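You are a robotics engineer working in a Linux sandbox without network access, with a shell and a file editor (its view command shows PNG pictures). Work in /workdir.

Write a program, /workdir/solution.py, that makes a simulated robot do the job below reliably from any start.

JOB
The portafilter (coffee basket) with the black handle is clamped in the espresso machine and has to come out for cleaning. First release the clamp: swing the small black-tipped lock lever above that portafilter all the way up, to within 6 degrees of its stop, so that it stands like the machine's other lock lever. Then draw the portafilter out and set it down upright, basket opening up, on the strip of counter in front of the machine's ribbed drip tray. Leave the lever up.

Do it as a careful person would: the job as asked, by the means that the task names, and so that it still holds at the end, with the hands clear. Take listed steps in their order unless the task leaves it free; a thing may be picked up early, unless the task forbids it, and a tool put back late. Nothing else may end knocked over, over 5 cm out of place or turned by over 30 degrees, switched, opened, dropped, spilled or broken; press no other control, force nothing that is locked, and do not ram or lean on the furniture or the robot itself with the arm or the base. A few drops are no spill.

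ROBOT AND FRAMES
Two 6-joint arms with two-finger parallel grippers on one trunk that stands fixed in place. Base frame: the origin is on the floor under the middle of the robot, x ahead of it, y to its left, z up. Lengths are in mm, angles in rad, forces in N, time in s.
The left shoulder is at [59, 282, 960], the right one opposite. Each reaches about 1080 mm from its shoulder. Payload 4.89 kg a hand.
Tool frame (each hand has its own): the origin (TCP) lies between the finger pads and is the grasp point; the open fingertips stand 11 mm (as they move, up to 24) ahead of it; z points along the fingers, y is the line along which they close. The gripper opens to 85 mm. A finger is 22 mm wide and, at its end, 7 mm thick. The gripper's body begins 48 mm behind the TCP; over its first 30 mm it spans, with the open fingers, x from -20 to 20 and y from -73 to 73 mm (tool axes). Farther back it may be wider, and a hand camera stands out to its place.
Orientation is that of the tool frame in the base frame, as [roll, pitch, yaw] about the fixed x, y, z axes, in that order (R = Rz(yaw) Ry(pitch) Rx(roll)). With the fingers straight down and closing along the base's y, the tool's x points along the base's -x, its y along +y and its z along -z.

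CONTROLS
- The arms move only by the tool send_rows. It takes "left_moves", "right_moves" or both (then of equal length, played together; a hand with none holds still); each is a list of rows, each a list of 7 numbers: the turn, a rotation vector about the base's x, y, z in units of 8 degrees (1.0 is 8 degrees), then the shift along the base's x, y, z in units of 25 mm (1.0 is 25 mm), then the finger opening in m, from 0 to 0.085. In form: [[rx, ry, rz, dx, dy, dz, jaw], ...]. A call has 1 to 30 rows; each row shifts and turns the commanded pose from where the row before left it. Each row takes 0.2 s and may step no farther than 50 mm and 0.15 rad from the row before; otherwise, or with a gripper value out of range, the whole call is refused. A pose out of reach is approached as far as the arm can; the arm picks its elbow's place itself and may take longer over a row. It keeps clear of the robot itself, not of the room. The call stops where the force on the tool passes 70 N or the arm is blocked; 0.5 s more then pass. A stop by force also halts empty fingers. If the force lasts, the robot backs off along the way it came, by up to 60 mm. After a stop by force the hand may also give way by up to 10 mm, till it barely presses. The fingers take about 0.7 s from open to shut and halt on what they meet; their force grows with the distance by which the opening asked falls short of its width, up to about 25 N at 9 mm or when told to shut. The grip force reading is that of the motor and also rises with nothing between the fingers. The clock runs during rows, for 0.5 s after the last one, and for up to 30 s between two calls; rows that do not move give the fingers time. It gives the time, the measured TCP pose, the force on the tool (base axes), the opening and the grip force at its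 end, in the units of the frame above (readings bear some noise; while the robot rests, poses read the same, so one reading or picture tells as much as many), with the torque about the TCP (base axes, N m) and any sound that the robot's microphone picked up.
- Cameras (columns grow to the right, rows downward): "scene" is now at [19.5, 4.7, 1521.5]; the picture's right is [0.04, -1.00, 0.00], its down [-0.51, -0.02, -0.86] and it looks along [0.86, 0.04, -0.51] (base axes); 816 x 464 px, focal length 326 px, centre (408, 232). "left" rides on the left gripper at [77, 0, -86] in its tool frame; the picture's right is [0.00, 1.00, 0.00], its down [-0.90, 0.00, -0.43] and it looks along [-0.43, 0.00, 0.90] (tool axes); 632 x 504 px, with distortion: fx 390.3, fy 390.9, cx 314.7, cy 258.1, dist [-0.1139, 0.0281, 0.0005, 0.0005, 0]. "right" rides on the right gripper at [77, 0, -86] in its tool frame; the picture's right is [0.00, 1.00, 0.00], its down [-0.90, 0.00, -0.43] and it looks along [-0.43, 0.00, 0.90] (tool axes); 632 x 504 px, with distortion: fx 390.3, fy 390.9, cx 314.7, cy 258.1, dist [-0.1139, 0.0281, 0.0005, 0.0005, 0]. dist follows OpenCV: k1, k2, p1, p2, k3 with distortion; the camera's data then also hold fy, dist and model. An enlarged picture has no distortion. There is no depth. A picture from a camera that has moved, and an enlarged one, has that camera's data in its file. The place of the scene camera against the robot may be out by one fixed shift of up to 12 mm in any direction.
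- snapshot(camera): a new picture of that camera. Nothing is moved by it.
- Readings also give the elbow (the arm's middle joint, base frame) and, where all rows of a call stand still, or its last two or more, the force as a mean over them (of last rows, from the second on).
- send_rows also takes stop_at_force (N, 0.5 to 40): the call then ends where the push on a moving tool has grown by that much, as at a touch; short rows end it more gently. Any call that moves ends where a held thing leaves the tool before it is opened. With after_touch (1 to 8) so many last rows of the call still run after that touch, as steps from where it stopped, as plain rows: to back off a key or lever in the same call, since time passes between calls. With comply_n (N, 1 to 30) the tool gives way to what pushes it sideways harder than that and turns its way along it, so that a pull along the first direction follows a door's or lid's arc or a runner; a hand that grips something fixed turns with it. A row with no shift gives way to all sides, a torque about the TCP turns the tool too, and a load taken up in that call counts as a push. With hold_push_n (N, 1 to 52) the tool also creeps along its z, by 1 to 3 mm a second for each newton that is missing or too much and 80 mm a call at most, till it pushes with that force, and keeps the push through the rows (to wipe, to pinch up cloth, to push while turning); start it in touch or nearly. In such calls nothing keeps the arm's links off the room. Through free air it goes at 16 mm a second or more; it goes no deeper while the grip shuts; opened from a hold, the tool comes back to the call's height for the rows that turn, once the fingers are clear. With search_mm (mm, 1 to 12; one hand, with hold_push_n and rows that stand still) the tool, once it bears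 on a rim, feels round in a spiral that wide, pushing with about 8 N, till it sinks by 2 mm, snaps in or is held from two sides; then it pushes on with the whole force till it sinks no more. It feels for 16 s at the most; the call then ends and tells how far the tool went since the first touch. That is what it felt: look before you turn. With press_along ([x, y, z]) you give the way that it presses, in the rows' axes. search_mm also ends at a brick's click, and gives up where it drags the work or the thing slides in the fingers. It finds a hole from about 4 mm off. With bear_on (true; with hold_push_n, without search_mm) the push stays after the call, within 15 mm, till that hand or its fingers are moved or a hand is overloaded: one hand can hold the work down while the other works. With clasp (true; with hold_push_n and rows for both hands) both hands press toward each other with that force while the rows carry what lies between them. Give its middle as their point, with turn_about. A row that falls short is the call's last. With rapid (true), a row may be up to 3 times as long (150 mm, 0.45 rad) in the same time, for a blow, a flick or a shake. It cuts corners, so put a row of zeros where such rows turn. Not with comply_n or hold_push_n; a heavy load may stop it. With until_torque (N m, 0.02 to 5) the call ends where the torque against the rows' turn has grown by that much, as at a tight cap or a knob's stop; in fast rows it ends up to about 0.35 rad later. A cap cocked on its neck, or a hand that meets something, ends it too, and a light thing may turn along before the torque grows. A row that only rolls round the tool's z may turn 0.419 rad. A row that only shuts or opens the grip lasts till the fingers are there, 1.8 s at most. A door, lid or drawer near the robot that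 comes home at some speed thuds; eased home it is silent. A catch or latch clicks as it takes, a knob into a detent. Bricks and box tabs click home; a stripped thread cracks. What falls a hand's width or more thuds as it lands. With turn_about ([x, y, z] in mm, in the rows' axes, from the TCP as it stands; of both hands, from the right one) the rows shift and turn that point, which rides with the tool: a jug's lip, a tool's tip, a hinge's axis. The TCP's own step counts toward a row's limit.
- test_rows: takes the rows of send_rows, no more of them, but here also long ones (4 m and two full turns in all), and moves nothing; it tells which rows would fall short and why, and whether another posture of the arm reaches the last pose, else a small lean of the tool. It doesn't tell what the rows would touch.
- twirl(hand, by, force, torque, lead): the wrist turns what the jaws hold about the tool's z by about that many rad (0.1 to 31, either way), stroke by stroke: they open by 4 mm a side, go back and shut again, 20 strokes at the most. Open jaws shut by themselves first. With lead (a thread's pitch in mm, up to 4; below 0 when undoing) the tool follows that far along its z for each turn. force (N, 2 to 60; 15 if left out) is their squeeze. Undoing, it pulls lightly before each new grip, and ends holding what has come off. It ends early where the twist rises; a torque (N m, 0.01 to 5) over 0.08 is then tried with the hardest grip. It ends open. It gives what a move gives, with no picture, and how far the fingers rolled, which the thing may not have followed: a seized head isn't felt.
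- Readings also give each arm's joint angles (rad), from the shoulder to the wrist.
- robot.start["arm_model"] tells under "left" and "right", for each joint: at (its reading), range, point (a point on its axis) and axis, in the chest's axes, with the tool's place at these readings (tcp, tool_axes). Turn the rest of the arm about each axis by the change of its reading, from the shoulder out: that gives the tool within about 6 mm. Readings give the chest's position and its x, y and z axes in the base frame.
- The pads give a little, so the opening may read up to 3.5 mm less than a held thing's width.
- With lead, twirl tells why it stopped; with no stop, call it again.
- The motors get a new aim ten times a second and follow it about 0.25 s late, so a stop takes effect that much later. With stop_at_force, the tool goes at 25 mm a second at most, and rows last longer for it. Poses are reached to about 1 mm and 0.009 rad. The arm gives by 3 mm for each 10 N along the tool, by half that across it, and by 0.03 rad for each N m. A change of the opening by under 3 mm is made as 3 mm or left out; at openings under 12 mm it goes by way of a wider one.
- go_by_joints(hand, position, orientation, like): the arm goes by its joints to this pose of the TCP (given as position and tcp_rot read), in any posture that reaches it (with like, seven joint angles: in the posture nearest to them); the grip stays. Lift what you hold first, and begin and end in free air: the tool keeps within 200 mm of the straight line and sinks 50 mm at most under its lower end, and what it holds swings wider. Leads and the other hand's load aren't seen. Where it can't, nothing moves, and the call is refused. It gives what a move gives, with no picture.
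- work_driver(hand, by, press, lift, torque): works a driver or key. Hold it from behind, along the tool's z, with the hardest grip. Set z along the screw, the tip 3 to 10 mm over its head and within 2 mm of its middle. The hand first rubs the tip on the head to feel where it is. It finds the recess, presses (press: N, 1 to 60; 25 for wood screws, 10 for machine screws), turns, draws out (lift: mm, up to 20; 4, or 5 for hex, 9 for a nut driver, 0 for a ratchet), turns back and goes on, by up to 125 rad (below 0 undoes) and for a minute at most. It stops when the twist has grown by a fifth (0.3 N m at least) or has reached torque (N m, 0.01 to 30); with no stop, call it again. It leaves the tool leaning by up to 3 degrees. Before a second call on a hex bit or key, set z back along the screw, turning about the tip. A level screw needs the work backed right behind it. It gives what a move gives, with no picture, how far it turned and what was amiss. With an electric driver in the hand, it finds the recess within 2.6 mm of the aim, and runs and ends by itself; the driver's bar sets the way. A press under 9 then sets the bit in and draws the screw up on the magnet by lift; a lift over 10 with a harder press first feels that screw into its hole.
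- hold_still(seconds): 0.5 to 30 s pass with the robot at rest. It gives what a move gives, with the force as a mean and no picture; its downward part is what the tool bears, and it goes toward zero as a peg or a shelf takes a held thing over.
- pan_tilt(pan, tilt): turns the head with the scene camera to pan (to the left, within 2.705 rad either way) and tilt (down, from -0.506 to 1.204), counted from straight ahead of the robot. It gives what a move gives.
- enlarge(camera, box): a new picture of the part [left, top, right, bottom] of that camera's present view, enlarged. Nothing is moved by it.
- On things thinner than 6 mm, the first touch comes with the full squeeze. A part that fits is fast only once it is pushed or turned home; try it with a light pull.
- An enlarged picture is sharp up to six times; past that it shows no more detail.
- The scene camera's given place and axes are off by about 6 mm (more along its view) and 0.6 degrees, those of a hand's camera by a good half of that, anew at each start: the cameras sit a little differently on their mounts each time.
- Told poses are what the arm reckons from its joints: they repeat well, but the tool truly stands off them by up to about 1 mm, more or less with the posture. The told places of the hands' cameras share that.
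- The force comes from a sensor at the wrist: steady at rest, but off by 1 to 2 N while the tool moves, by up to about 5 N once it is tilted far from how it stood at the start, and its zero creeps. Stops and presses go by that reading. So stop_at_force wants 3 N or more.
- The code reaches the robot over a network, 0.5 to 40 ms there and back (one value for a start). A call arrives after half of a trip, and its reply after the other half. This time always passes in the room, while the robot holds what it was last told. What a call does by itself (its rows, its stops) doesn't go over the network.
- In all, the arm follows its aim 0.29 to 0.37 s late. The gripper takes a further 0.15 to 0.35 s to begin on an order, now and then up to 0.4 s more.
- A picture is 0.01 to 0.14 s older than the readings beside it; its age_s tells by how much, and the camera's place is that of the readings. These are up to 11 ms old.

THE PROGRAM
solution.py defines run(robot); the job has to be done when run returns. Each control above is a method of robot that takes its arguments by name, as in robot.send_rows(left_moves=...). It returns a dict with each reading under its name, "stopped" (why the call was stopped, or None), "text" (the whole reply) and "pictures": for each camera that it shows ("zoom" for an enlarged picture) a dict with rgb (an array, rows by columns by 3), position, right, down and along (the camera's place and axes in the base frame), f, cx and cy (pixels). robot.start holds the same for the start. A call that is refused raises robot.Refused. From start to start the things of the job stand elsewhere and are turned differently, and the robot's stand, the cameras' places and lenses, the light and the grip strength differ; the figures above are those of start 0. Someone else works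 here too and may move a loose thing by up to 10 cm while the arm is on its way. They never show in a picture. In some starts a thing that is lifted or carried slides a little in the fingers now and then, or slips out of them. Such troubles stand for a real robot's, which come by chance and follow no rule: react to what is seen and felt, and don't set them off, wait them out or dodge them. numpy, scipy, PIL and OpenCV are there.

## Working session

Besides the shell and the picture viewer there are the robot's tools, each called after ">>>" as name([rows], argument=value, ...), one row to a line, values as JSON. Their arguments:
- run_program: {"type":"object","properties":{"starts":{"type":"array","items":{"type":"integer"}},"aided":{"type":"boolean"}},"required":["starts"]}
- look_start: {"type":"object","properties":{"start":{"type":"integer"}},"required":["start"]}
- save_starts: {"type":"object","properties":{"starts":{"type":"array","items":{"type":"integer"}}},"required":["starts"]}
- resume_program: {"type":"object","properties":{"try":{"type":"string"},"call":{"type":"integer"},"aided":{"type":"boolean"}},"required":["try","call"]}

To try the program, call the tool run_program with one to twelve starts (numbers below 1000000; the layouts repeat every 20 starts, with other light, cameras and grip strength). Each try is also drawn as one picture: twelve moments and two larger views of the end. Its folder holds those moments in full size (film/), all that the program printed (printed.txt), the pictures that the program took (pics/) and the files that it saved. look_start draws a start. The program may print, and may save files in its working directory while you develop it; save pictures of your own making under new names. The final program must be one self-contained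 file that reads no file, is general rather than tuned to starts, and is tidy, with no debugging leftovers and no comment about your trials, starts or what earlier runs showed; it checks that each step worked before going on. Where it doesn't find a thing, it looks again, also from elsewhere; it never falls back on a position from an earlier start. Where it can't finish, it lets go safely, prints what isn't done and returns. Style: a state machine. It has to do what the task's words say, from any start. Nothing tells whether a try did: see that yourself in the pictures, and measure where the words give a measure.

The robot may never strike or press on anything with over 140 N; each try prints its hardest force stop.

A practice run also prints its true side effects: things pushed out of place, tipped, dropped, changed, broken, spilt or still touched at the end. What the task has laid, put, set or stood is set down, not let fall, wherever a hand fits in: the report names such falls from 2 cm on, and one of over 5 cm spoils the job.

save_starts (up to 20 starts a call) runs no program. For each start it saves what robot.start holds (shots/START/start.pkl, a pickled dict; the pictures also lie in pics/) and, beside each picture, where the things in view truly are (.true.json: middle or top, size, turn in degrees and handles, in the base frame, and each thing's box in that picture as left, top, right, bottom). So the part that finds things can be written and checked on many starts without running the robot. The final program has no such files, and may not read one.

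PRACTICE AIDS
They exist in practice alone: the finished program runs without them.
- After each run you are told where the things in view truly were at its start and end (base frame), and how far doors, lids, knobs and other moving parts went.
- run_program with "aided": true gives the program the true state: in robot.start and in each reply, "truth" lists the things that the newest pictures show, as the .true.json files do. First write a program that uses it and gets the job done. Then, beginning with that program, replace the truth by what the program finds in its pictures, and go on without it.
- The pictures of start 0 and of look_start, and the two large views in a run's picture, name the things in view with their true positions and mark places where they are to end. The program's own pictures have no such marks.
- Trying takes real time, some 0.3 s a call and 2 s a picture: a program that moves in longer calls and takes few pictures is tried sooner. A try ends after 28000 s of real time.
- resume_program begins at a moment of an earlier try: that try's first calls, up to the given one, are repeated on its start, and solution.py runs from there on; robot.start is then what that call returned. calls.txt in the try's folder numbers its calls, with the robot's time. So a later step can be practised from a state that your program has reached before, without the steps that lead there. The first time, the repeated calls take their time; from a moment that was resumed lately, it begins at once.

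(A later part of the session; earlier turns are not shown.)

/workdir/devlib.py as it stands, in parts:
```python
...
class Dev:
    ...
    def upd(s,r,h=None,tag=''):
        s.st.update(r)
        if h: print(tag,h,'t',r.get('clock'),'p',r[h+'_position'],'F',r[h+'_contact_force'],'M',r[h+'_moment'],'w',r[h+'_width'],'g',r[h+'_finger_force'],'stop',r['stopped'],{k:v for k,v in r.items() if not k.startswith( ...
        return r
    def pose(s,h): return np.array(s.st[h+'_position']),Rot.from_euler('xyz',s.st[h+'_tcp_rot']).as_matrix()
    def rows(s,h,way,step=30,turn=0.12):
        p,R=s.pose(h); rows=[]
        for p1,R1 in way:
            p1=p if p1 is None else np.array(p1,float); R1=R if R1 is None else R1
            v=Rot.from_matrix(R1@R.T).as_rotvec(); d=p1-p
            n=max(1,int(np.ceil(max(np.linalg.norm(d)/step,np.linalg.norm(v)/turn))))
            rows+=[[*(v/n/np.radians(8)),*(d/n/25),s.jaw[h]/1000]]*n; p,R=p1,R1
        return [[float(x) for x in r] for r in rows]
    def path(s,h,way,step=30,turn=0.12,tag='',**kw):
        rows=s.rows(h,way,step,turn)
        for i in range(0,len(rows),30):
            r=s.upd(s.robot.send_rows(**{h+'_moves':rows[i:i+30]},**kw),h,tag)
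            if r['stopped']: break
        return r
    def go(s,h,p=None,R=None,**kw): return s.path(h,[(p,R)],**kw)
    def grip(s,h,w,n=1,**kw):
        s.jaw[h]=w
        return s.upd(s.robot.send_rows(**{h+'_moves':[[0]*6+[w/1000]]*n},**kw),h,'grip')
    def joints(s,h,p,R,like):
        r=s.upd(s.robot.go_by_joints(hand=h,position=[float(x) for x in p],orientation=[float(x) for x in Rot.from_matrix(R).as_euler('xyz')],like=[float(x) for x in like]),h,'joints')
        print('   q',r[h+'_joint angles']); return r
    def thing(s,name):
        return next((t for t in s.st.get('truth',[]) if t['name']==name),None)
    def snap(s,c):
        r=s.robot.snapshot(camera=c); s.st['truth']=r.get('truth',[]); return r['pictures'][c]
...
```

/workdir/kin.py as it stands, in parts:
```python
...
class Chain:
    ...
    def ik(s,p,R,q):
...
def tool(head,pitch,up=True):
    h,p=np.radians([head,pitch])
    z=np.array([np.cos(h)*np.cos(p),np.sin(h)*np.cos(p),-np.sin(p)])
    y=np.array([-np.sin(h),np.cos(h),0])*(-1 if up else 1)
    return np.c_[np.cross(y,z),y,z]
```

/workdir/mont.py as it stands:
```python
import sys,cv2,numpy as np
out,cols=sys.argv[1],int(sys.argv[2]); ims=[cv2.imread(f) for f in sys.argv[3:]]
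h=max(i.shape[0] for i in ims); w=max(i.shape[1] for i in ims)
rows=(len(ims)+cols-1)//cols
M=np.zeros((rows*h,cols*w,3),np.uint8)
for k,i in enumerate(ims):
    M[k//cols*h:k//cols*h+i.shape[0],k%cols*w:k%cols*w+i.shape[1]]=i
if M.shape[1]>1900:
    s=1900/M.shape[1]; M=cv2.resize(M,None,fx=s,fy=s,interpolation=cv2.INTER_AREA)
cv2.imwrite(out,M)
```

View /workdir/v/a.png

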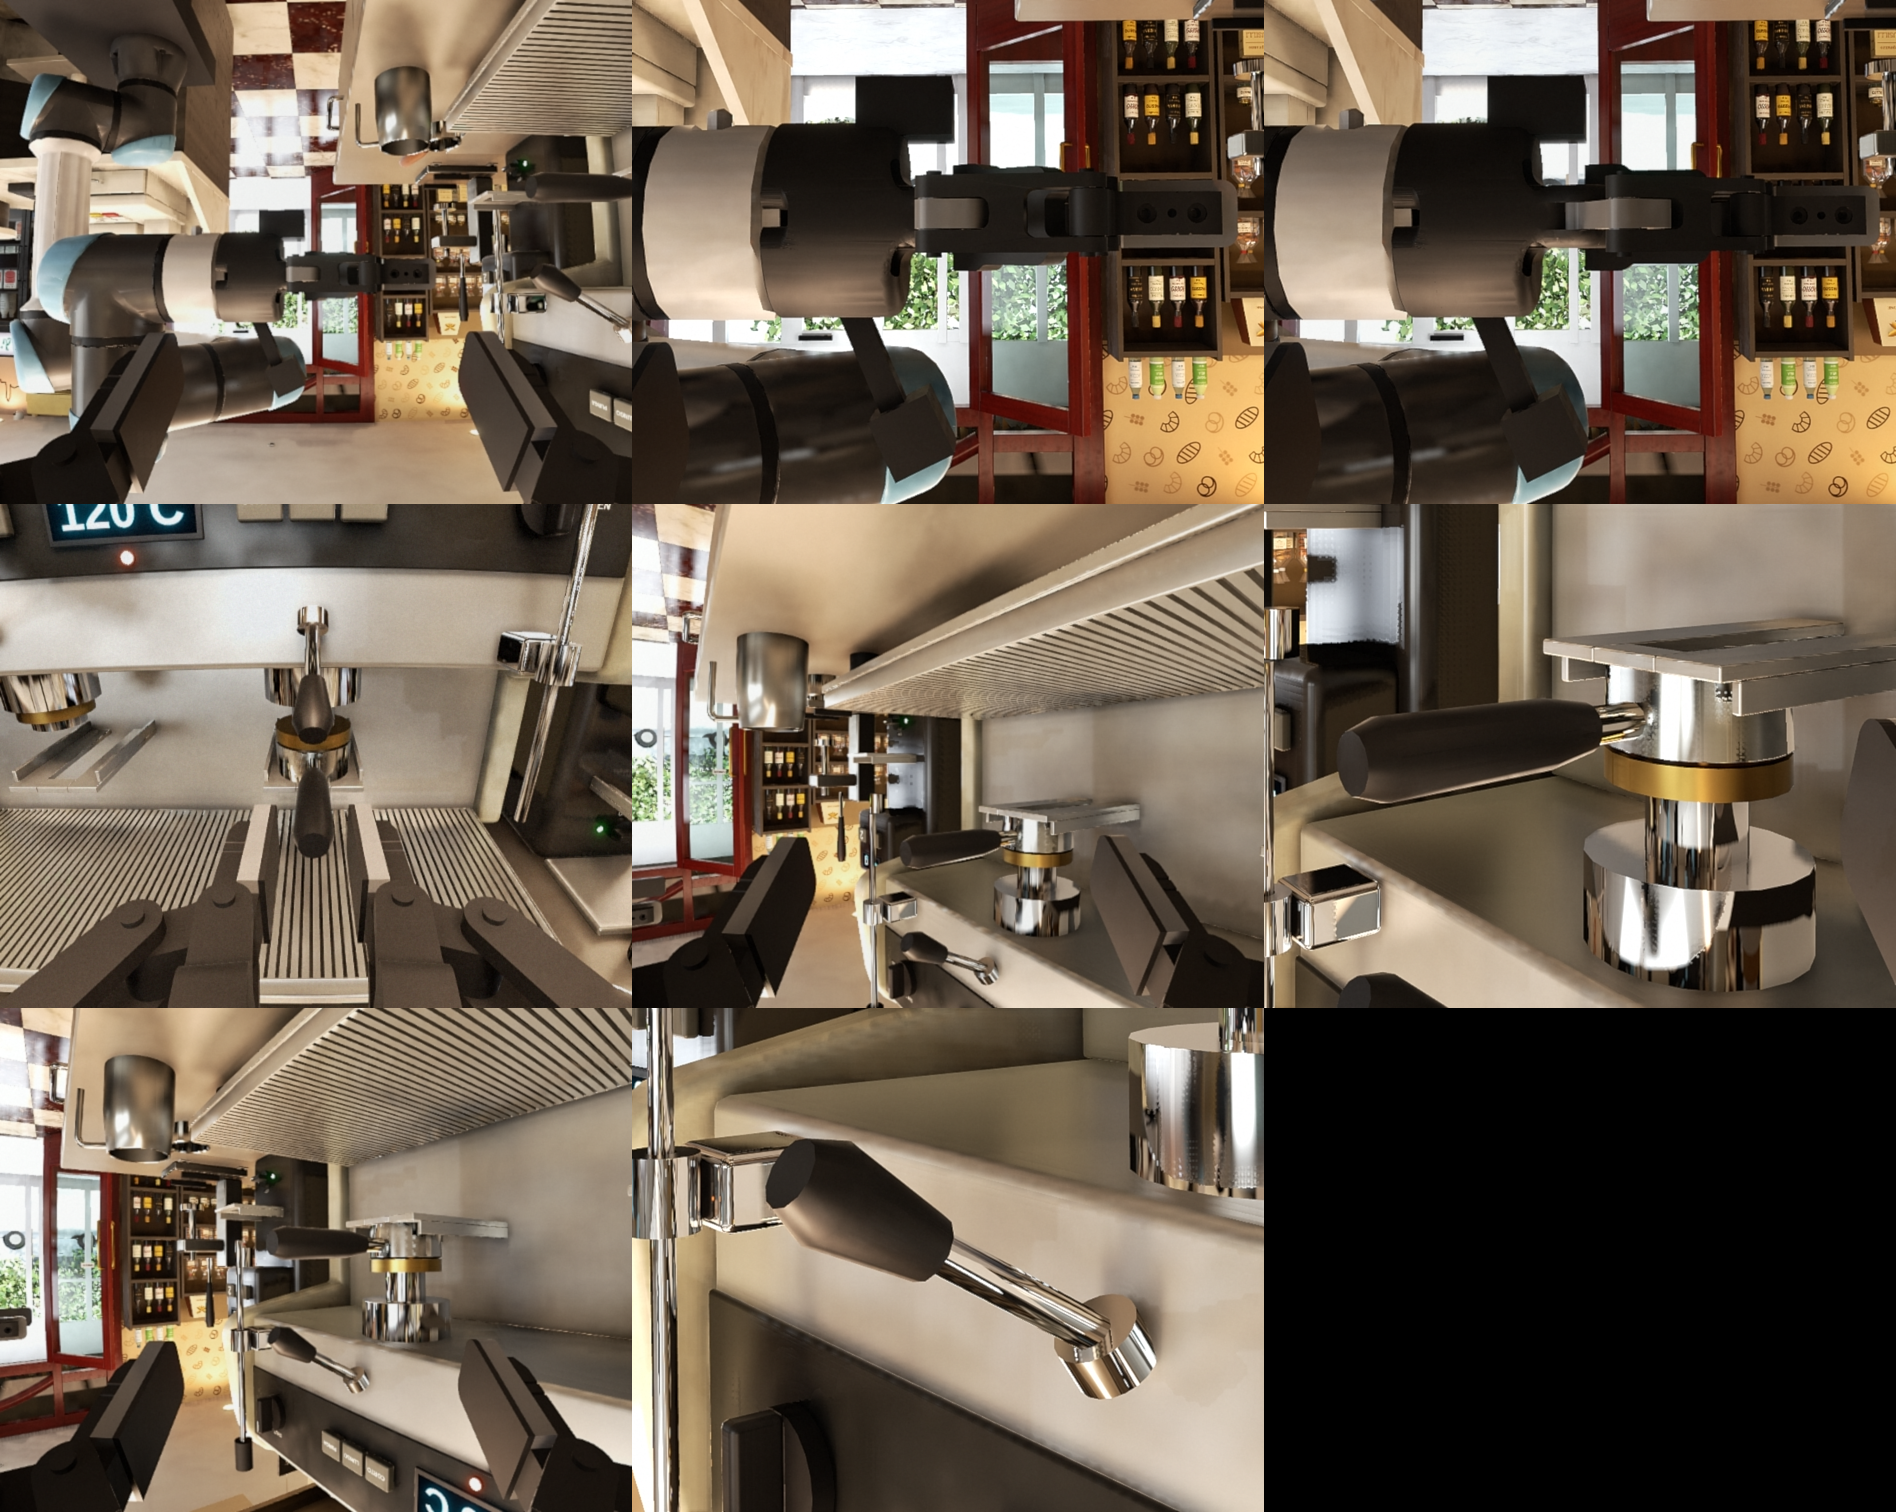

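View /workdir/v/b.png

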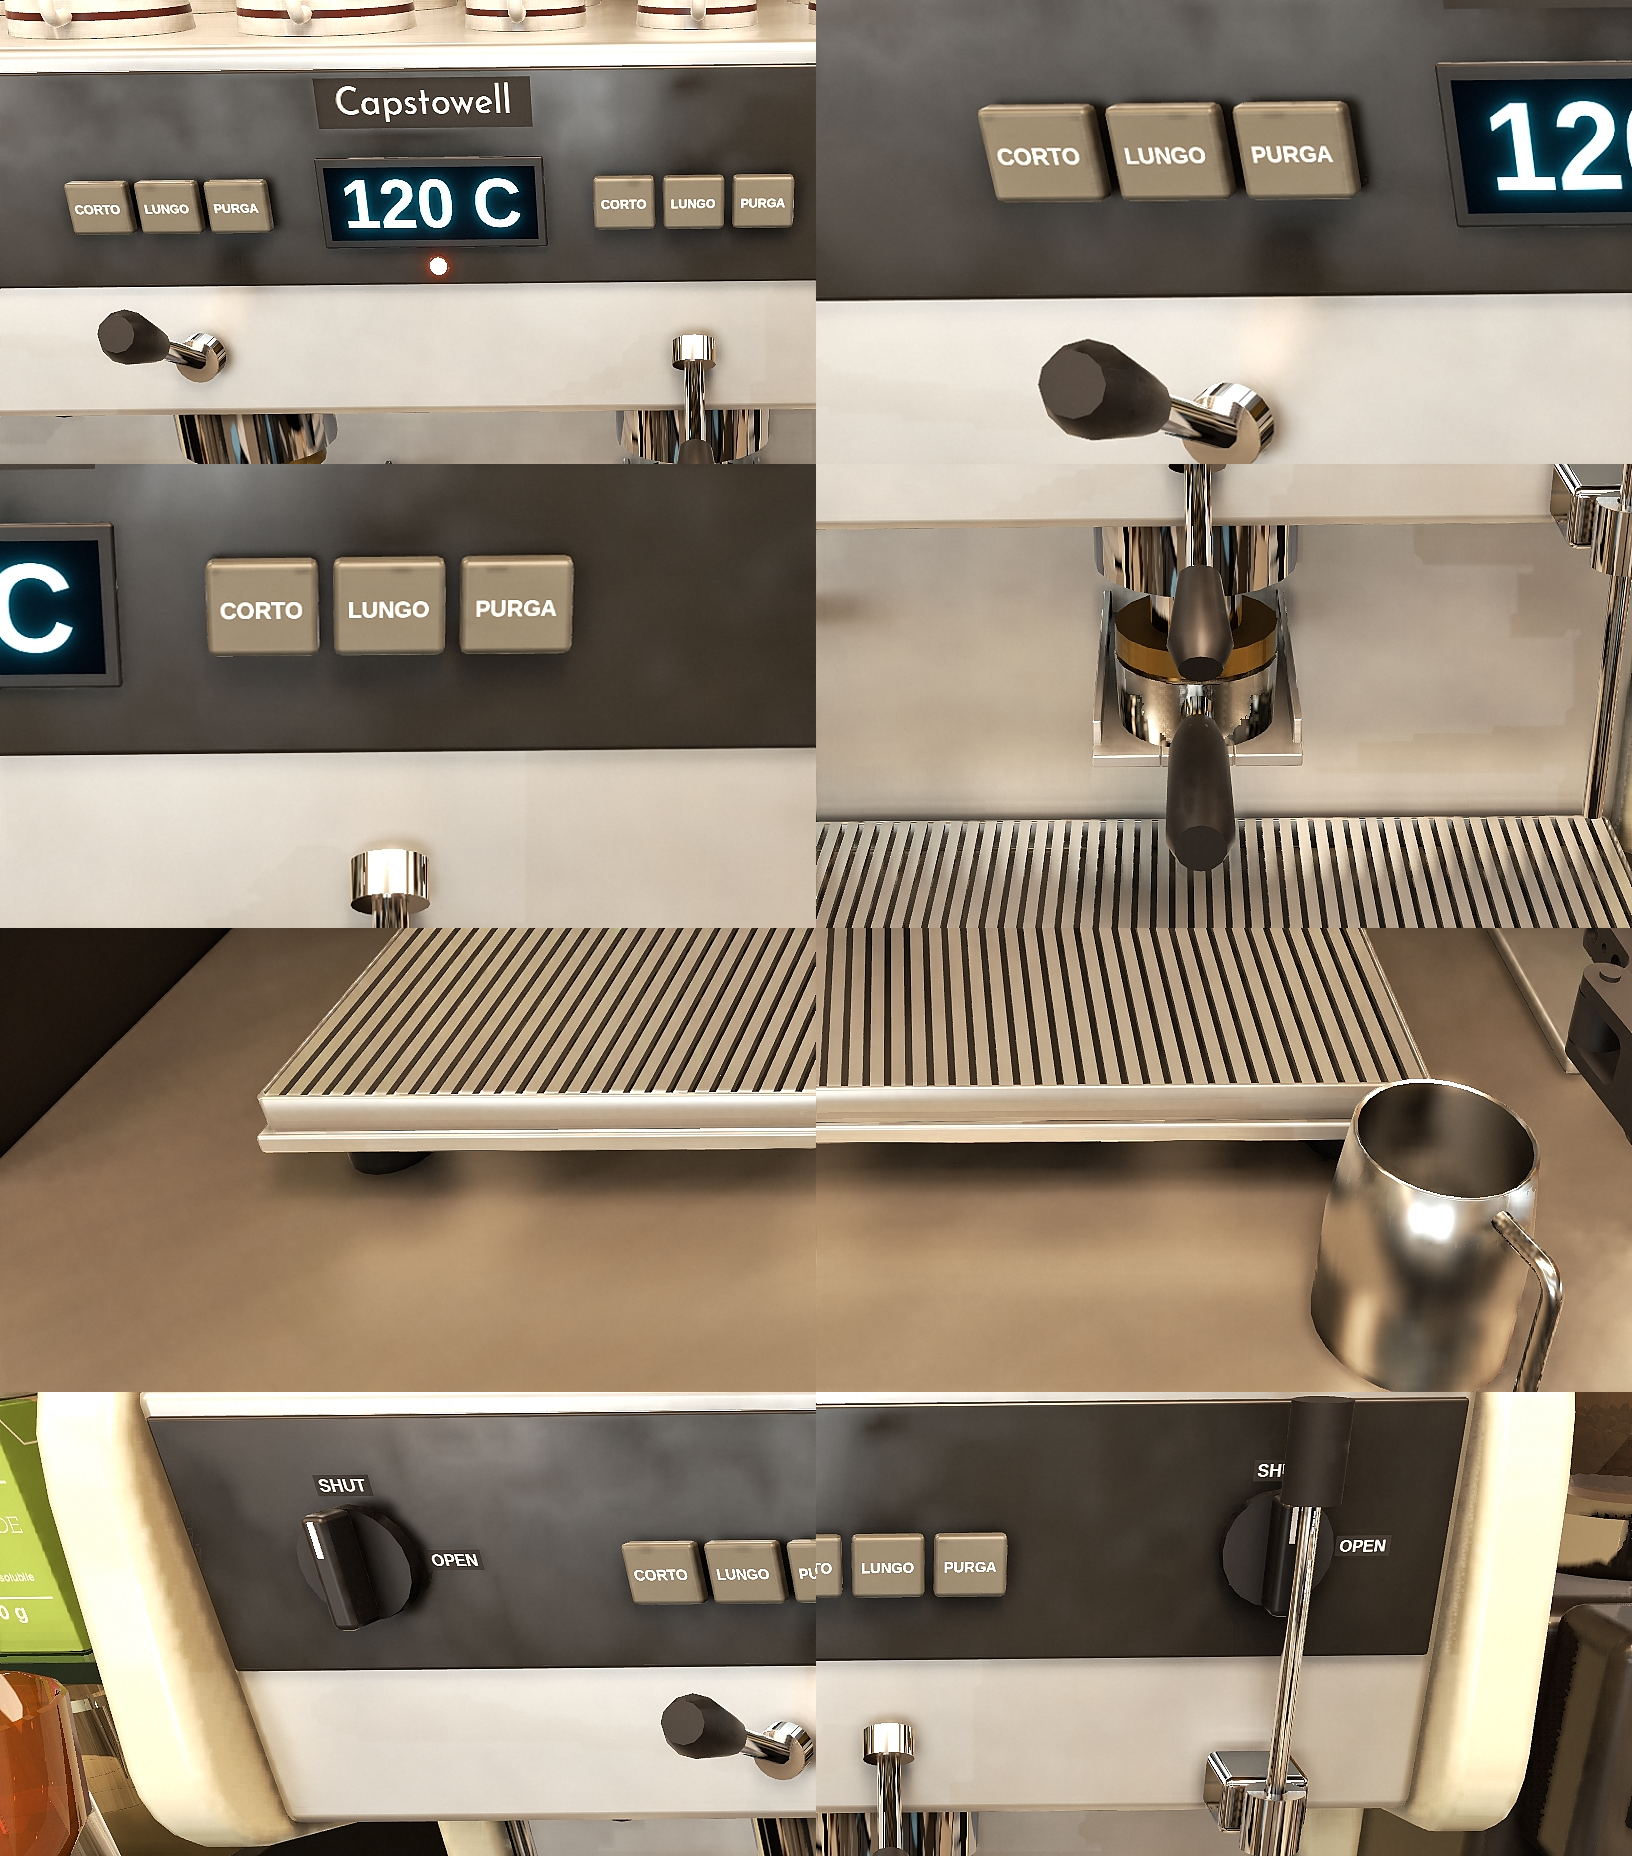

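```bash
cd /workdir; cat > solution.py <<'EOF'
import sys; sys.path.insert(0,'/workdir')
from devlib import *
def run(robot):
    d=Dev(robot)
    piv=np.array(d.thing('right group lock lever')['pivot'])
    d.go('left',[300,400,1400])
    d.go('right',[300,-330,1330])
    c=d.ch['right']
    p=np.array([420,-100,1250.]); R=tool(10,10)
    d.joints('right',p,R,c.ik(p,R,[0.5,-0.3,0,1.5,-0.8,-1.57,0]))
    d.jaw['right']=8
    def at(a,r=84,off=24):
        a=np.radians(a); return piv+[-r*np.cos(a),0,r*np.sin(a)-off]
    d.path('right',[(at(-31)+[-60,0,-12],tool(0,0)),(at(-31)+[0,0,-12],None)],step=20)
    d.go('left',piv+[-170,200,-30],tool(-65,25,False))
    d.snap('left')
    for a in list(range(-31,20,6))+[21,23,25,27,29,31]:
        r=d.go('right',at(a),step=4,stop_at_force=35,tag=str(a))
        d.snap('left'); print('   lever',d.thing('right group lock lever')['now'],(d.thing('right group piston') or {}).get('now'))
        if r['stopped'] or abs(r['right_contact_force'][2])>45: break
    p=d.pose('right')[0]
    d.path('right',[(p+[0,0,-20],None),(p+[-70,0,-25],None)],step=15)
    d.snap('left'); print('   lever',d.thing('right group lock lever')['now'])
    d.snap('right')
EOF
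```

```text
(no output)
```

>>> run_program(starts=[4], aided=true)

```text
start 4: the program ran to its end; ended at 37 s after 37 calls; force stops 0; side effects: none; picture: runs/005_start4/film.png
truly, at the start (base frame, mm): right group lock lever middle [627.0, -15.0, 1287.0], turned to 55.0 degrees (shut 0.0, open 55.0); black portafilter middle [681.0, -15.0, 1187.0], turned -90.0 degrees; coffee station edge top [515.0, 130.0, 980.0], turned -90.0 degrees; steam wand middle [628.0, -170.0, 1370.0], slid to 0.0 (shut 0.0, open 105.0); steam knob middle [665.0, -170.0, 1395.0], turned to 0.0 degrees (shut 0.0, open 90.0); left group lock lever middle [624.0, 235.0, 1336.0], turned to 0.0 degrees (shut 0.0, open 55.0); right flush key middle [671.0, -48.0, 1390.0], slid to -0.0 (shut 0.0, open 4.0); right long key middle [671.0, -15.0, 1390.0], slid to -0.0 (shut 0.0, open 4.0); left flush key middle [671.0, 202.0, 1390.0], slid to -0.0 (shut 0.0, open 4.0); left long key middle [671.0, 235.0, 1390.0], slid to -0.0 (shut 0.0, open 4.0); right short key middle [671.0, 18.0, 1390.0], slid to -0.0 (shut 0.0, open 4.0); left short key middle [671.0, 268.0, 1390.0], slid to -0.0 (shut 0.0, open 4.0); hot water knob middle [666.0, 390.0, 1395.0], turned to 0.0 degrees (shut 0.0, open 90.0); espresso cup middle [749.0, -105.0, 1486.0], turned 180.0 degrees; espresso cup middle [749.0, -18.0, 1486.0], turned 180.0 degrees; cappuccino cup middle [749.0, 170.0, 1491.0], turned 180.0 degrees
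truly, at the end (base frame, mm): right group lock lever middle [624.0, -15.0, 1336.0], turned to 0.0 degrees (shut 0.0, open 55.0); black portafilter middle [681.0, -15.0, 1187.0], turned -90.0 degrees; coffee station edge top [515.0, 130.0, 980.0], turned -90.0 degrees; right long key middle [671.0, -15.0, 1390.0], slid to -0.0 (shut 0.0, open 4.0); right short key middle [671.0, 18.0, 1390.0], slid to -0.0 (shut 0.0, open 4.0); right flush key middle [671.0, -48.0, 1390.0], slid to -0.0 (shut 0.0, open 4.0); left group lock lever middle [624.0, 235.0, 1336.0], turned to 0.0 degrees (shut 0.0, open 55.0); steam wand middle [628.0, -170.0, 1370.0], slid to 0.0 (shut 0.0, open 105.0); left flush key middle [671.0, 202.0, 1390.0], slid to -0.0 (shut 0.0, open 4.0); steam knob middle [665.0, -170.0, 1395.0], turned to 0.0 degrees (shut 0.0, open 90.0); left long key middle [671.0, 235.0, 1390.0], slid to -0.0 (shut 0.0, open 4.0); right group piston middle [740.0, -15.0, 1234.0], slid to 0.0 (shut 0.0, open 28.0); left short key middle [671.0, 268.0, 1390.0], slid to -0.0 (shut 0.0, open 4.0); left group piston middle [740.0, 235.0, 1234.0], slid to 0.0 (shut 0.0, open 28.0); espresso cup middle [749.0, -18.0, 1486.0], turned 180.0 degrees; espresso cup middle [749.0, 69.0, 1486.0], turned 180.0 degrees
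truly, parts that move: right group lock lever turns from 0 (shut) to 55 (open) degrees: 55 at the start, -0 to 55 on the way, 0 at the end; steam wand slides from 0 (shut) to 105 (open) mm: 0 at the start, 0 to 0 on the way, 0 at the end; steam knob turns from 0 (shut) to 90 (open) degrees: 0 at the start, 0 to 0 on the way, 0 at the end; left group lock lever turns from 0 (shut) to 55 (open) degrees: 0 at the start, 0 to 0 on the way, 0 at the end; right flush key slides from 0 (shut) to 4 (open) mm: -0 at the start, -0 to -0 on the way, -0 at the end; right long key slides from 0 (shut) to 4 (open) mm: -0 at the start, -0 to -0 on the way, -0 at the end; left flush key slides from 0 (shut) to 4 (open) mm: -0 at the start, -0 to -0 on the way, -0 at the end; left long key slides from 0 (shut) to 4 (open) mm: -0 at the start, -0 to -0 on the way, -0 at the end
l's z of": [2.967, -2.967]} []
   lever 42.2 26.5
-13 right t 21.6 p [591.5, -15.5, 1271.4] F [-1.3, 0.7, -2.5] M [-0.02, 0.02, -0.2] w 8.3 g 0.2 stop None {"right joints allow a turn about the tool's z of": [2.967, -2.967]} []
   lever 37.2 24.5
-7 right t 22.9 p [590.3, -14.9, 1281.0] F [-0.6, -1.6, -2.5] M [0.01, -0.05, -0.2] w 8.8 g 1.5 stop None {"right joints allow a turn about the tool's z of": [2.967, -2.967]} []
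   lever 30.7 20.9
-1 right t 24.2 p [589.2, -14.7, 1289.7] F [-0.3, -0.2, -2.1] M [-0.01, -0.01, -0.11] w 8.3 g 0.4 stop None {"right joints allow a turn about the tool's z of": [2.967, -2.967]} []
   lever 25.1 17.3
5 right t 25.6 p [588.7, -14.9, 1297.8] F [0.1, 0.4, -1.9] M [-0.02, 0.01, -0.2] w 8.3 g 0.4 stop None {"right joints allow a turn about the tool's z of": [2.967, -2.967]} []
   lever 20.0 13.6
11 right t 26.9 p [590.2, -15.1, 1307.1] F [-1.5, -0.8, -2.9] M [0.0, 0.04, -0.16] w 8.8 g 0.2 stop None {"right joints allow a turn about the tool's z of": [2.967, -2.967]} []
   lever 13.4 8.8
17 right t 28.2 p [593.0, -14.9, 1315.2] F [-1.5, -1.1, -2.7] M [0.0, 0.03, -0.22] w 8.8 g 0.9 stop None {"right joints allow a turn about the tool's z of": [2.967, -2.967]} []
   lever 5.4 3.3
21 right t 29.4 p [594.4, -14.7, 1320.9] F [-1.3, -0.3, -4.2] M [0.0, 0.13, -0.26] w 8.8 g 0.2 stop None {"right joints allow a turn about the tool's z of": [2.967, -2.967]} []
   lever -0.0 0.0
23 right t 30.3 p [594.5, -14.6, 1321.2] F [-5.6, -1.3, -12.1] M [0.05, 0.21, -0.29] w 8.8 g 1.2 stop None {"right joints allow a turn about the tool's z of": [2.967, -2.967]} []
   lever -0.0 0.0
25 right t 31.4 p [594.9, -15.0, 1321.7] F [-11.5, -1.7, -24.0] M [0.09, 0.39, -0.27] w 8.8 g 1.4 stop None {"right joints allow a turn about the tool's z of": [2.967, -2.967]} []
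   lever -0.0 0.0
27 right t 33.5 p [595.1, -15.3, 1322.2] F [-19.4, -2.0, -34.3] M [0.13, 0.74, -0.36] w 9.1 g 14.8 stop None {"right joints allow a turn about the tool's z of": [2.967, -2.967]} []
   lever -0.0 0.0
29 right t 34.8 p [595.2, -15.3, 1322.7] F [-34.6, -5.3, -57.6] M [0.22, 0.98, -0.41] w 9.1 g 14.6 stop None {"right joints allow a turn about the tool's z of": [2.967, -2.967]} []
   lever -0.0 0.0
 right t 36.5 p [556.1, -15.0, 1324.7] F [0.2, 0.8, 0.9] M [-0.04, 0.18, -0.19] w 8.0 g 0.1 stop stopped in row 6 (right hand): the held thing left the tool; the commanded pose is now the measured one {"right joints allow a turn about the tool's z of": [2.967, -2.967]} []
   lever 0.0
```

```bash
cd /workdir; cut -c1-150 runs/005_start4/printed.txt | head -20; tail -5 runs/005_start4/calls.txt; L=$(ls runs/005_start4/pics/*.png | grep -v /000_); python3 mont.py v/a.png 3 $(echo "$L" | sed -n '1p;3p;7p;11p;16p;17p')
```

```text
 left t 2.3 p [299.8, 399.7, 1400.2] F [0.5, 0.7, -0.7] M [-0.09, 0.07, 0.0] w 85.1 g 0.0 stop None {"left joints allow a turn about the tool's z of":
 right t 4.8 p [300.5, -329.2, 1330.1] F [0.2, 1.0, 0.1] M [-0.15, 0.04, 0.01] w 85.1 g 0.1 stop None {"right joints allow a turn about the tool's z o
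joints right t 9.8 p [419.9, -99.6, 1249.8] F [0.3, 0.9, 1.2] M [-0.08, 0.21, -0.17] w 85.1 g 0.0 stop None {} []
   q [0.696, -0.227, 0.0, 1.758, -0.246, -2.086, 0.099]
 right t 12.7 p [600.9, -15.0, 1235.3] F [-0.2, 0.9, 0.3] M [-0.05, 0.08, -0.18] w 8.3 g 0.2 stop None {"right joints allow a turn about the tool's z 
 left t 16.0 p [503.9, 184.8, 1284.4] F [-0.9, 1.3, 1.0] M [-0.03, 0.01, 0.02] w 85.1 g 0.1 stop None {"left joints allow a turn about the tool's z of
-31 right t 17.5 p [600.6, -14.8, 1247.4] F [-0.3, -0.1, -2.1] M [-0.01, 0.03, -0.21] w 8.3 g 0.5 stop None {"right joints allow a turn about the tool
   lever 53.6 27.9
-25 right t 18.9 p [596.6, -15.3, 1255.6] F [-1.6, 1.7, -2.6] M [-0.04, -0.03, -0.14] w 8.8 g 0.4 stop None {"right joints allow a turn about the tool
   lever 48.4 27.9
-19 right t 20.2 p [593.4, -15.4, 1264.3] F [-1.5, 0.8, -2.4] M [-0.05, -0.01, -0.08] w 8.8 g 0.3 stop None {"right joints allow a turn about the tool
   lever 42.2 26.5
-13 right t 21.6 p [591.5, -15.5, 1271.4] F [-1.3, 0.7, -2.5] M [-0.02, 0.02, -0.2] w 8.3 g 0.2 stop None {"right joints allow a turn about the tool's
   lever 37.2 24.5
-7 right t 22.9 p [590.3, -14.9, 1281.0] F [-0.6, -1.6, -2.5] M [0.01, -0.05, -0.2] w 8.8 g 1.5 stop None {"right joints allow a turn about the tool's
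   lever 30.7 20.9
-1 right t 24.2 p [589.2, -14.7, 1289.7] F [-0.3, -0.2, -2.1] M [-0.01, -0.01, -0.11] w 8.3 g 0.4 stop None {"right joints allow a turn about the tool
   lever 25.1 17.3
5 right t 25.6 p [588.7, -14.9, 1297.8] F [0.1, 0.4, -1.9] M [-0.02, 0.01, -0.2] w 8.3 g 0.4 stop None {"right joints allow a turn about the tool's z 
   lever 20.0 13.6
33 34.8 s send_rows
34 34.8 s snapshot
35 36.5 s send_rows
36 36.6 s snapshot
37 36.6 s snapshot
```

View /workdir/v/a.png

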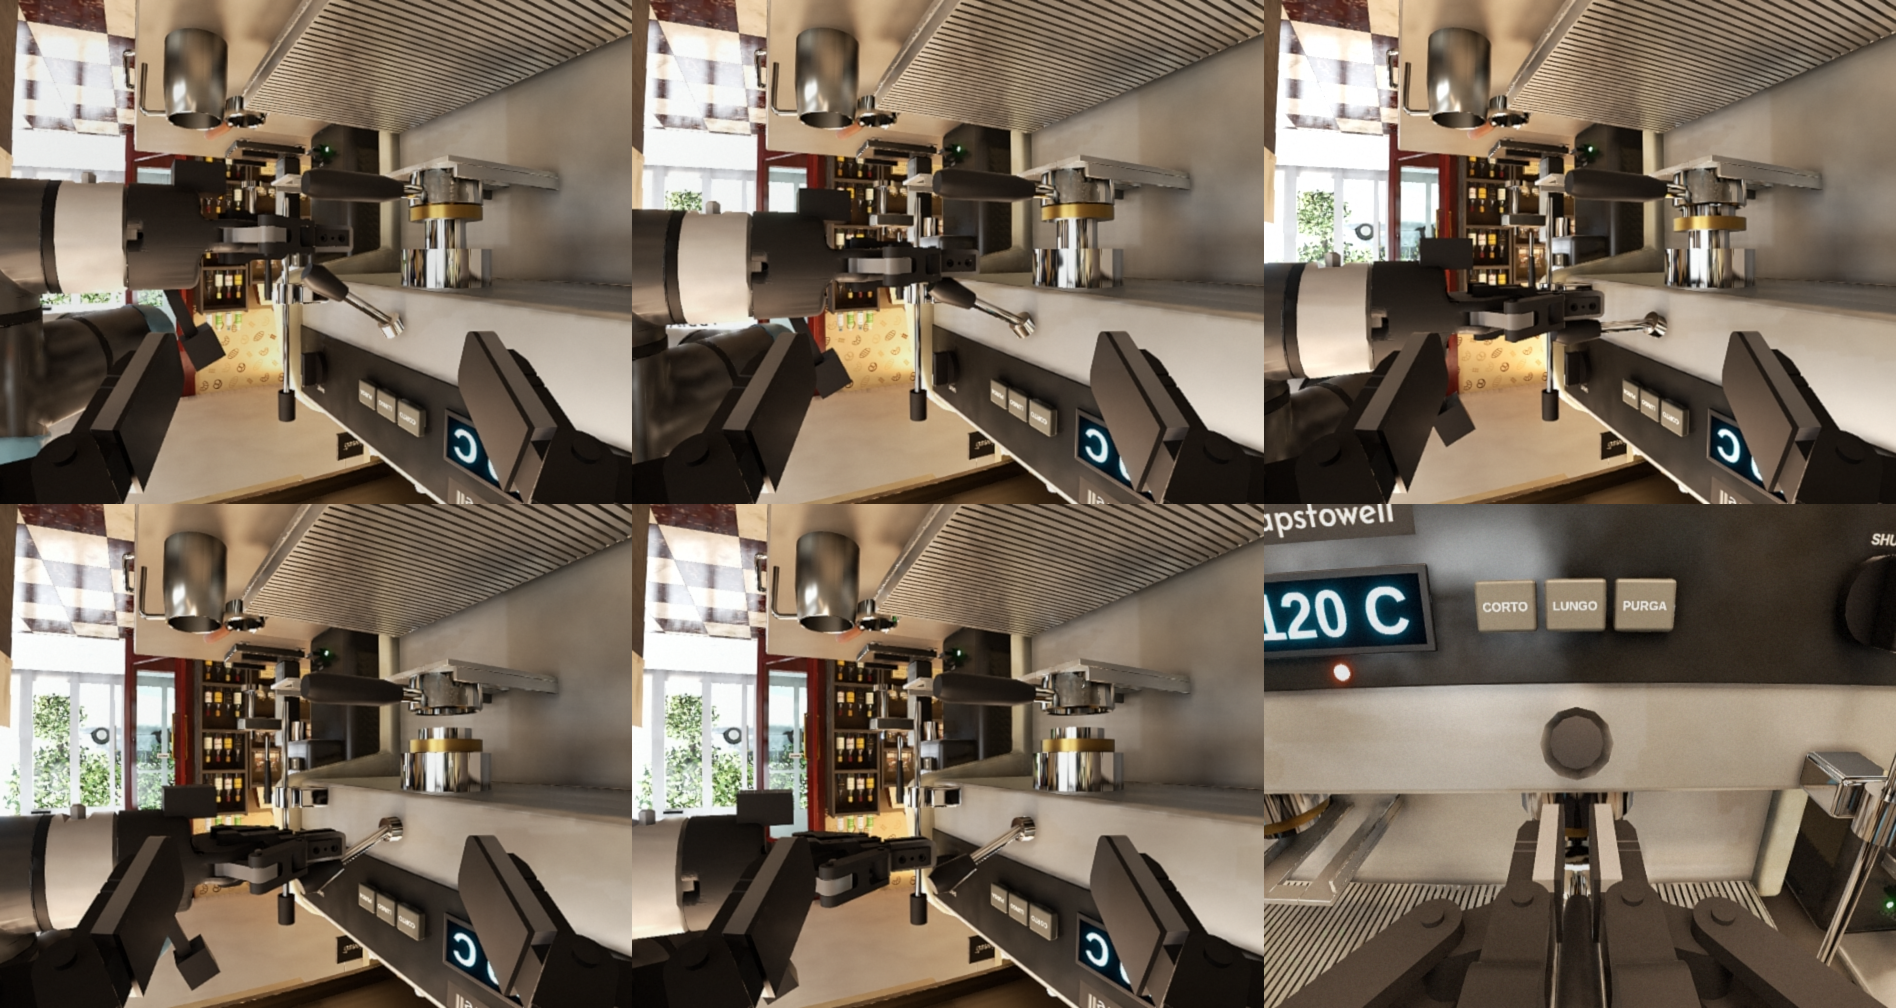

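```bash
cd /workdir; cat > meas.py <<'EOF'
import json,cv2,numpy as np
from devlib import project
def load(f):
    j=json.load(open(f+'.json')); j={k:(np.array(v) if isinstance(v,list) else v) for k,v in j.items()}
    j['rgb']=cv2.imread(f+'.png')[:,:,::-1].copy(); return j
def ray(p,u):
    K=np.array([[p['f'],0,p['cx']],[0,p.get('fy',p['f']),p['cy']],[0,0,1]])
    x,y=cv2.undistortPoints(np.array([[u]],float),K,p.get('dist'))[0,0]
    return p['along']+x*p['right']+y*p['down']
def hit(p,u,ax,v):
    r=ray(p,u); return p['position']+r*(v-p['position'][ax])/r[ax]
def tri(*obs):
    A=np.zeros((3,3));b=np.zeros(3)
    for p,u in obs:
        r=ray(p,u); r/=np.linalg.norm(r); M=np.eye(3)-np.outer(r,r); A+=M; b+=M@p['position']
    return np.linalg.solve(A,b)
EOF
python3 -c "
from meas import *
p=load('runs/004_start4/pics/019_zoom'); T=np.array([472.8,-15.5,1264.9])
for n,u,y in (('tip',(1880-1264,186),4),('tip',(1880-1264,238),4),('box',(1488-1264,76),0),('box',(1585-1264,76),0),('body',(1450-1264,124),-15),('body',(1450-1264,317),-15),('cam',(1532-1264,481),5),('cam',(1578-1264,460),5),('cam',(1590-1264,447),-35),('cam',(1552-1264,393),5),('cam',(1502-1264,414),5)):
    print(n,hit(p,u,1,y)-T)
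p=load('runs/004_start4/pics/026_zoom')
for n,u in (('end',(1352-1264,764-504)),('a',(1375-1264,718-504)),('b',(1385-1264,803-504)),('a',(1460-1264,707-504)),('b',(1465-1264,785-504)),('a',(1550-1264,700-504)),('b',(1555-1264,763-504)),('a',(1597-1264,707-504)),('b',(1600-1264,747-504))):
    print(n,hit(p,u,1,-15))
p=load('runs/004_start4/pics/029_zoom')
for n,u in (('end',(788-632,1175-1008)),('a',(852-632,1141-1008)),('b',(805-632,1250-1008)),('a',(952-632,1222-1008)),('b',(925-632,1281-1008)),('piv',(1106-632,1346-1008))):
    P=hit(p,u,1,-15)-[673,0,1315]; a=np.radians(-31.3); print(n,P,P@[-np.cos(a),0,np.sin(a)],P@[np.sin(a),0,np.cos(a)])
a=load('shots/0/pics/000_left'); b=load('shots/0/pics/000_scene'); c=load('shots/0/pics/000_right')
print('tray corner',tri((a,(409,290)),(b,(263,281))))
for u in ((409,271),(100,270),(409,290),(100,290),(384,494),(150,490)): print(u,[hit(a,u,2,z) for z in (1030,1040,1050)])
for u in ((100,97),(300,91),(597,104)): print(u,hit(a,u,2,980))
for u in ((223,315),(225,322),(238,440),(300,219)): print(u,hit(c,u,2,1050),hit(c,u,2,980))
"

```

```text
tip [28.14 19.5  -8.16]
tip [27.62 19.5  11.07]
box [-118.11   15.5   -50.69]
box [-81.28  15.5  -50.57]
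body [-135.21    0.5   -34.52]
body [-134.34    0.5    41.22]
cam [-100.33   20.5    98.06]
cam [-83.75  20.5   90.69]
cam [-80.34 -19.5   95.66]
cam [-93.19  20.5   66.89]
cam [-111.3    20.5    74.34]
end [ 588.82  -15.   1193.41]
a [ 596.93  -15.   1179.99]
b [ 600.84  -15.   1207.34]
a [ 629.63  -15.   1179.74]
b [ 631.94  -15.   1206.08]
a [ 668.78  -15.   1181.1 ]
b [ 671.36  -15.   1203.84]
a [ 691.43  -15.   1185.82]
b [ 693.1   -15.   1200.76]
end [-84.22 -15.   -48.67] 97.2458750421822 2.1662889664980125
a [-68.41 -15.   -54.25] 86.63448358095756 -10.81723264210718
b [-80.23 -15.   -32.26] 85.31470542101539 14.120959519144078
a [-41.98 -15.   -33.16] 53.09710405794293 -6.520236387284727
b [-49.48 -15.   -20.88] 53.126724970207206 7.864111456940853
piv [  4.06 -15.     3.42] -5.241235904092546 0.8104796750351247
tray corner [ 590.83  359.59 1045.1 ]
(409, 271) [array([ 583.65,  359.43, 1030.  ]), array([ 578.5 ,  356.69, 1040.  ]), array([ 573.34,  353.95, 1050.  ])]
(100, 270) [array([ 583.  ,   98.36, 1030.  ]), array([ 577.87,  104.75, 1040.  ]), array([ 572.75,  111.15, 1050.  ])]
(409, 290) [array([ 601.77,  361.37, 1030.  ]), array([ 595.98,  358.56, 1040.  ]), array([ 590.2 ,  355.75, 1050.  ])]
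(100, 290) [array([ 602.63,   93.47, 1030.  ]), array([ 596.81,  100.03, 1040.  ]), array([ 591. ,  106.6, 1050. ])]
(384, 494) [array([ 886.58,  365.  , 1030.  ]), array([ 870.82,  362.06, 1040.  ]), array([ 855.07,  359.13, 1050.  ])]
(150, 490) [array([ 885.63,   79.49, 1030.  ]), array([ 869.91,   86.54, 1040.  ]), array([ 854.19,   93.59, 1050.  ])]
(100, 97) [447.12 102.27 980.  ]
(300, 91) [446.71 269.39 980.  ]
(597, 104) [449.96 522.25 980.  ]
(223, 315) [ 587.47 -338.77 1050.  ] [ 634.36 -358.51  980.  ]
(225, 322) [ 600.24 -337.04 1050.  ] [ 648.95 -356.54  980.  ]
(238, 440) [ 866.87 -342.38 1050.  ] [ 953.46 -362.64  980.  ]
(300, 219) [ 434.11 -219.52 1050.  ] [ 459.21 -222.32  980.  ]
```

```bash
cd /workdir; python3 - <<'EOF'
s=open('devlib.py').read()
s=s.replace("s.n=0\n","s.n=0; s.cmd={h:s.pose(h) for h in ('left','right')}\n")
s=s.replace("p,R=s.pose(h); rows=[]","p,R=s.cmd[h]; rows=[]")
s=s.replace("        return [[float(x) for x in r] for r in rows]","        s.cmd[h]=(p,R)\n        return [[float(x) for x in r] for r in rows]")
s=s.replace("            if r['stopped']: break","            if r['stopped']: s.cmd[h]=s.pose(h); break")
s=s.replace("        print('   q',","        s.cmd[h]=(np.array(p,float),R)\n        print('   q',")
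s=s.replace("'left_','right_','chest'","'left_','right_','left joints','right joints','chest'")
open('devlib.py','w').write(s)
EOF
cat > solution.py <<'EOF'
import sys; sys.path.insert(0,'/workdir')
from devlib import *
def run(robot):
    d=Dev(robot)
    piv=np.array(d.thing('right group lock lever')['pivot'])
    def show(c='left'):
        d.snap(c); print('   lever',(d.thing('right group lock lever') or {}).get('now'),d.thing('black portafilter'))
    d.go('left',[300,400,1400])
    d.go('right',[300,-330,1330])
    c=d.ch['right']
    p=np.array([420,-100,1250.]); R=tool(10,10)
    d.joints('right',p,R,c.ik(p,R,[0.5,-0.3,0,1.5,-0.8,-1.57,0]))
    d.jaw['right']=0
    def at(a,r=84,off=24):
        a=np.radians(a); return piv+[-r*np.cos(a),0,r*np.sin(a)-off]
    d.path('right',[(at(-31)+[-60,0,-12],tool(0,0)),(at(-31)+[0,0,-12],None)],step=20)
    d.go('left',piv+[-170,200,-110],tool(-65,25,False))
    d.path('right',[(at(a),None) for a in range(-31,30,6)],step=5,stop_at_force=12)
    show()
    p=d.pose('right')[0]
    d.path('right',[(p+[-8,0,-15],None),(p+[-90,0,-25],None)],step=15)
    R=tool(0,25); g=piv+[-15,0,-126]-10*R[:,2]
    d.jaw['right']=50
    d.go('right',g+[-120,0,0],R); show('right')
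    d.go('right',g,R,step=5,stop_at_force=8); show(); show('right')
    d.upd(robot.hold_still(seconds=0.5),'right')
    d.grip('right',0); d.upd(robot.hold_still(seconds=0.5),'right'); show(); show('right')
    d.go('right',g+[-30,0,1],step=5,stop_at_force=15); show()
    d.go('right',g+[-60,0,1],step=5,stop_at_force=15); show()
    d.go('right',g+[-110,0,1],step=5,stop_at_force=15); show(); show('right')
    d.upd(robot.hold_still(seconds=1),'right'); show()
    d.upd(robot.hold_still(seconds=3),'right'); show()
EOF
```

```text
(no output)
```

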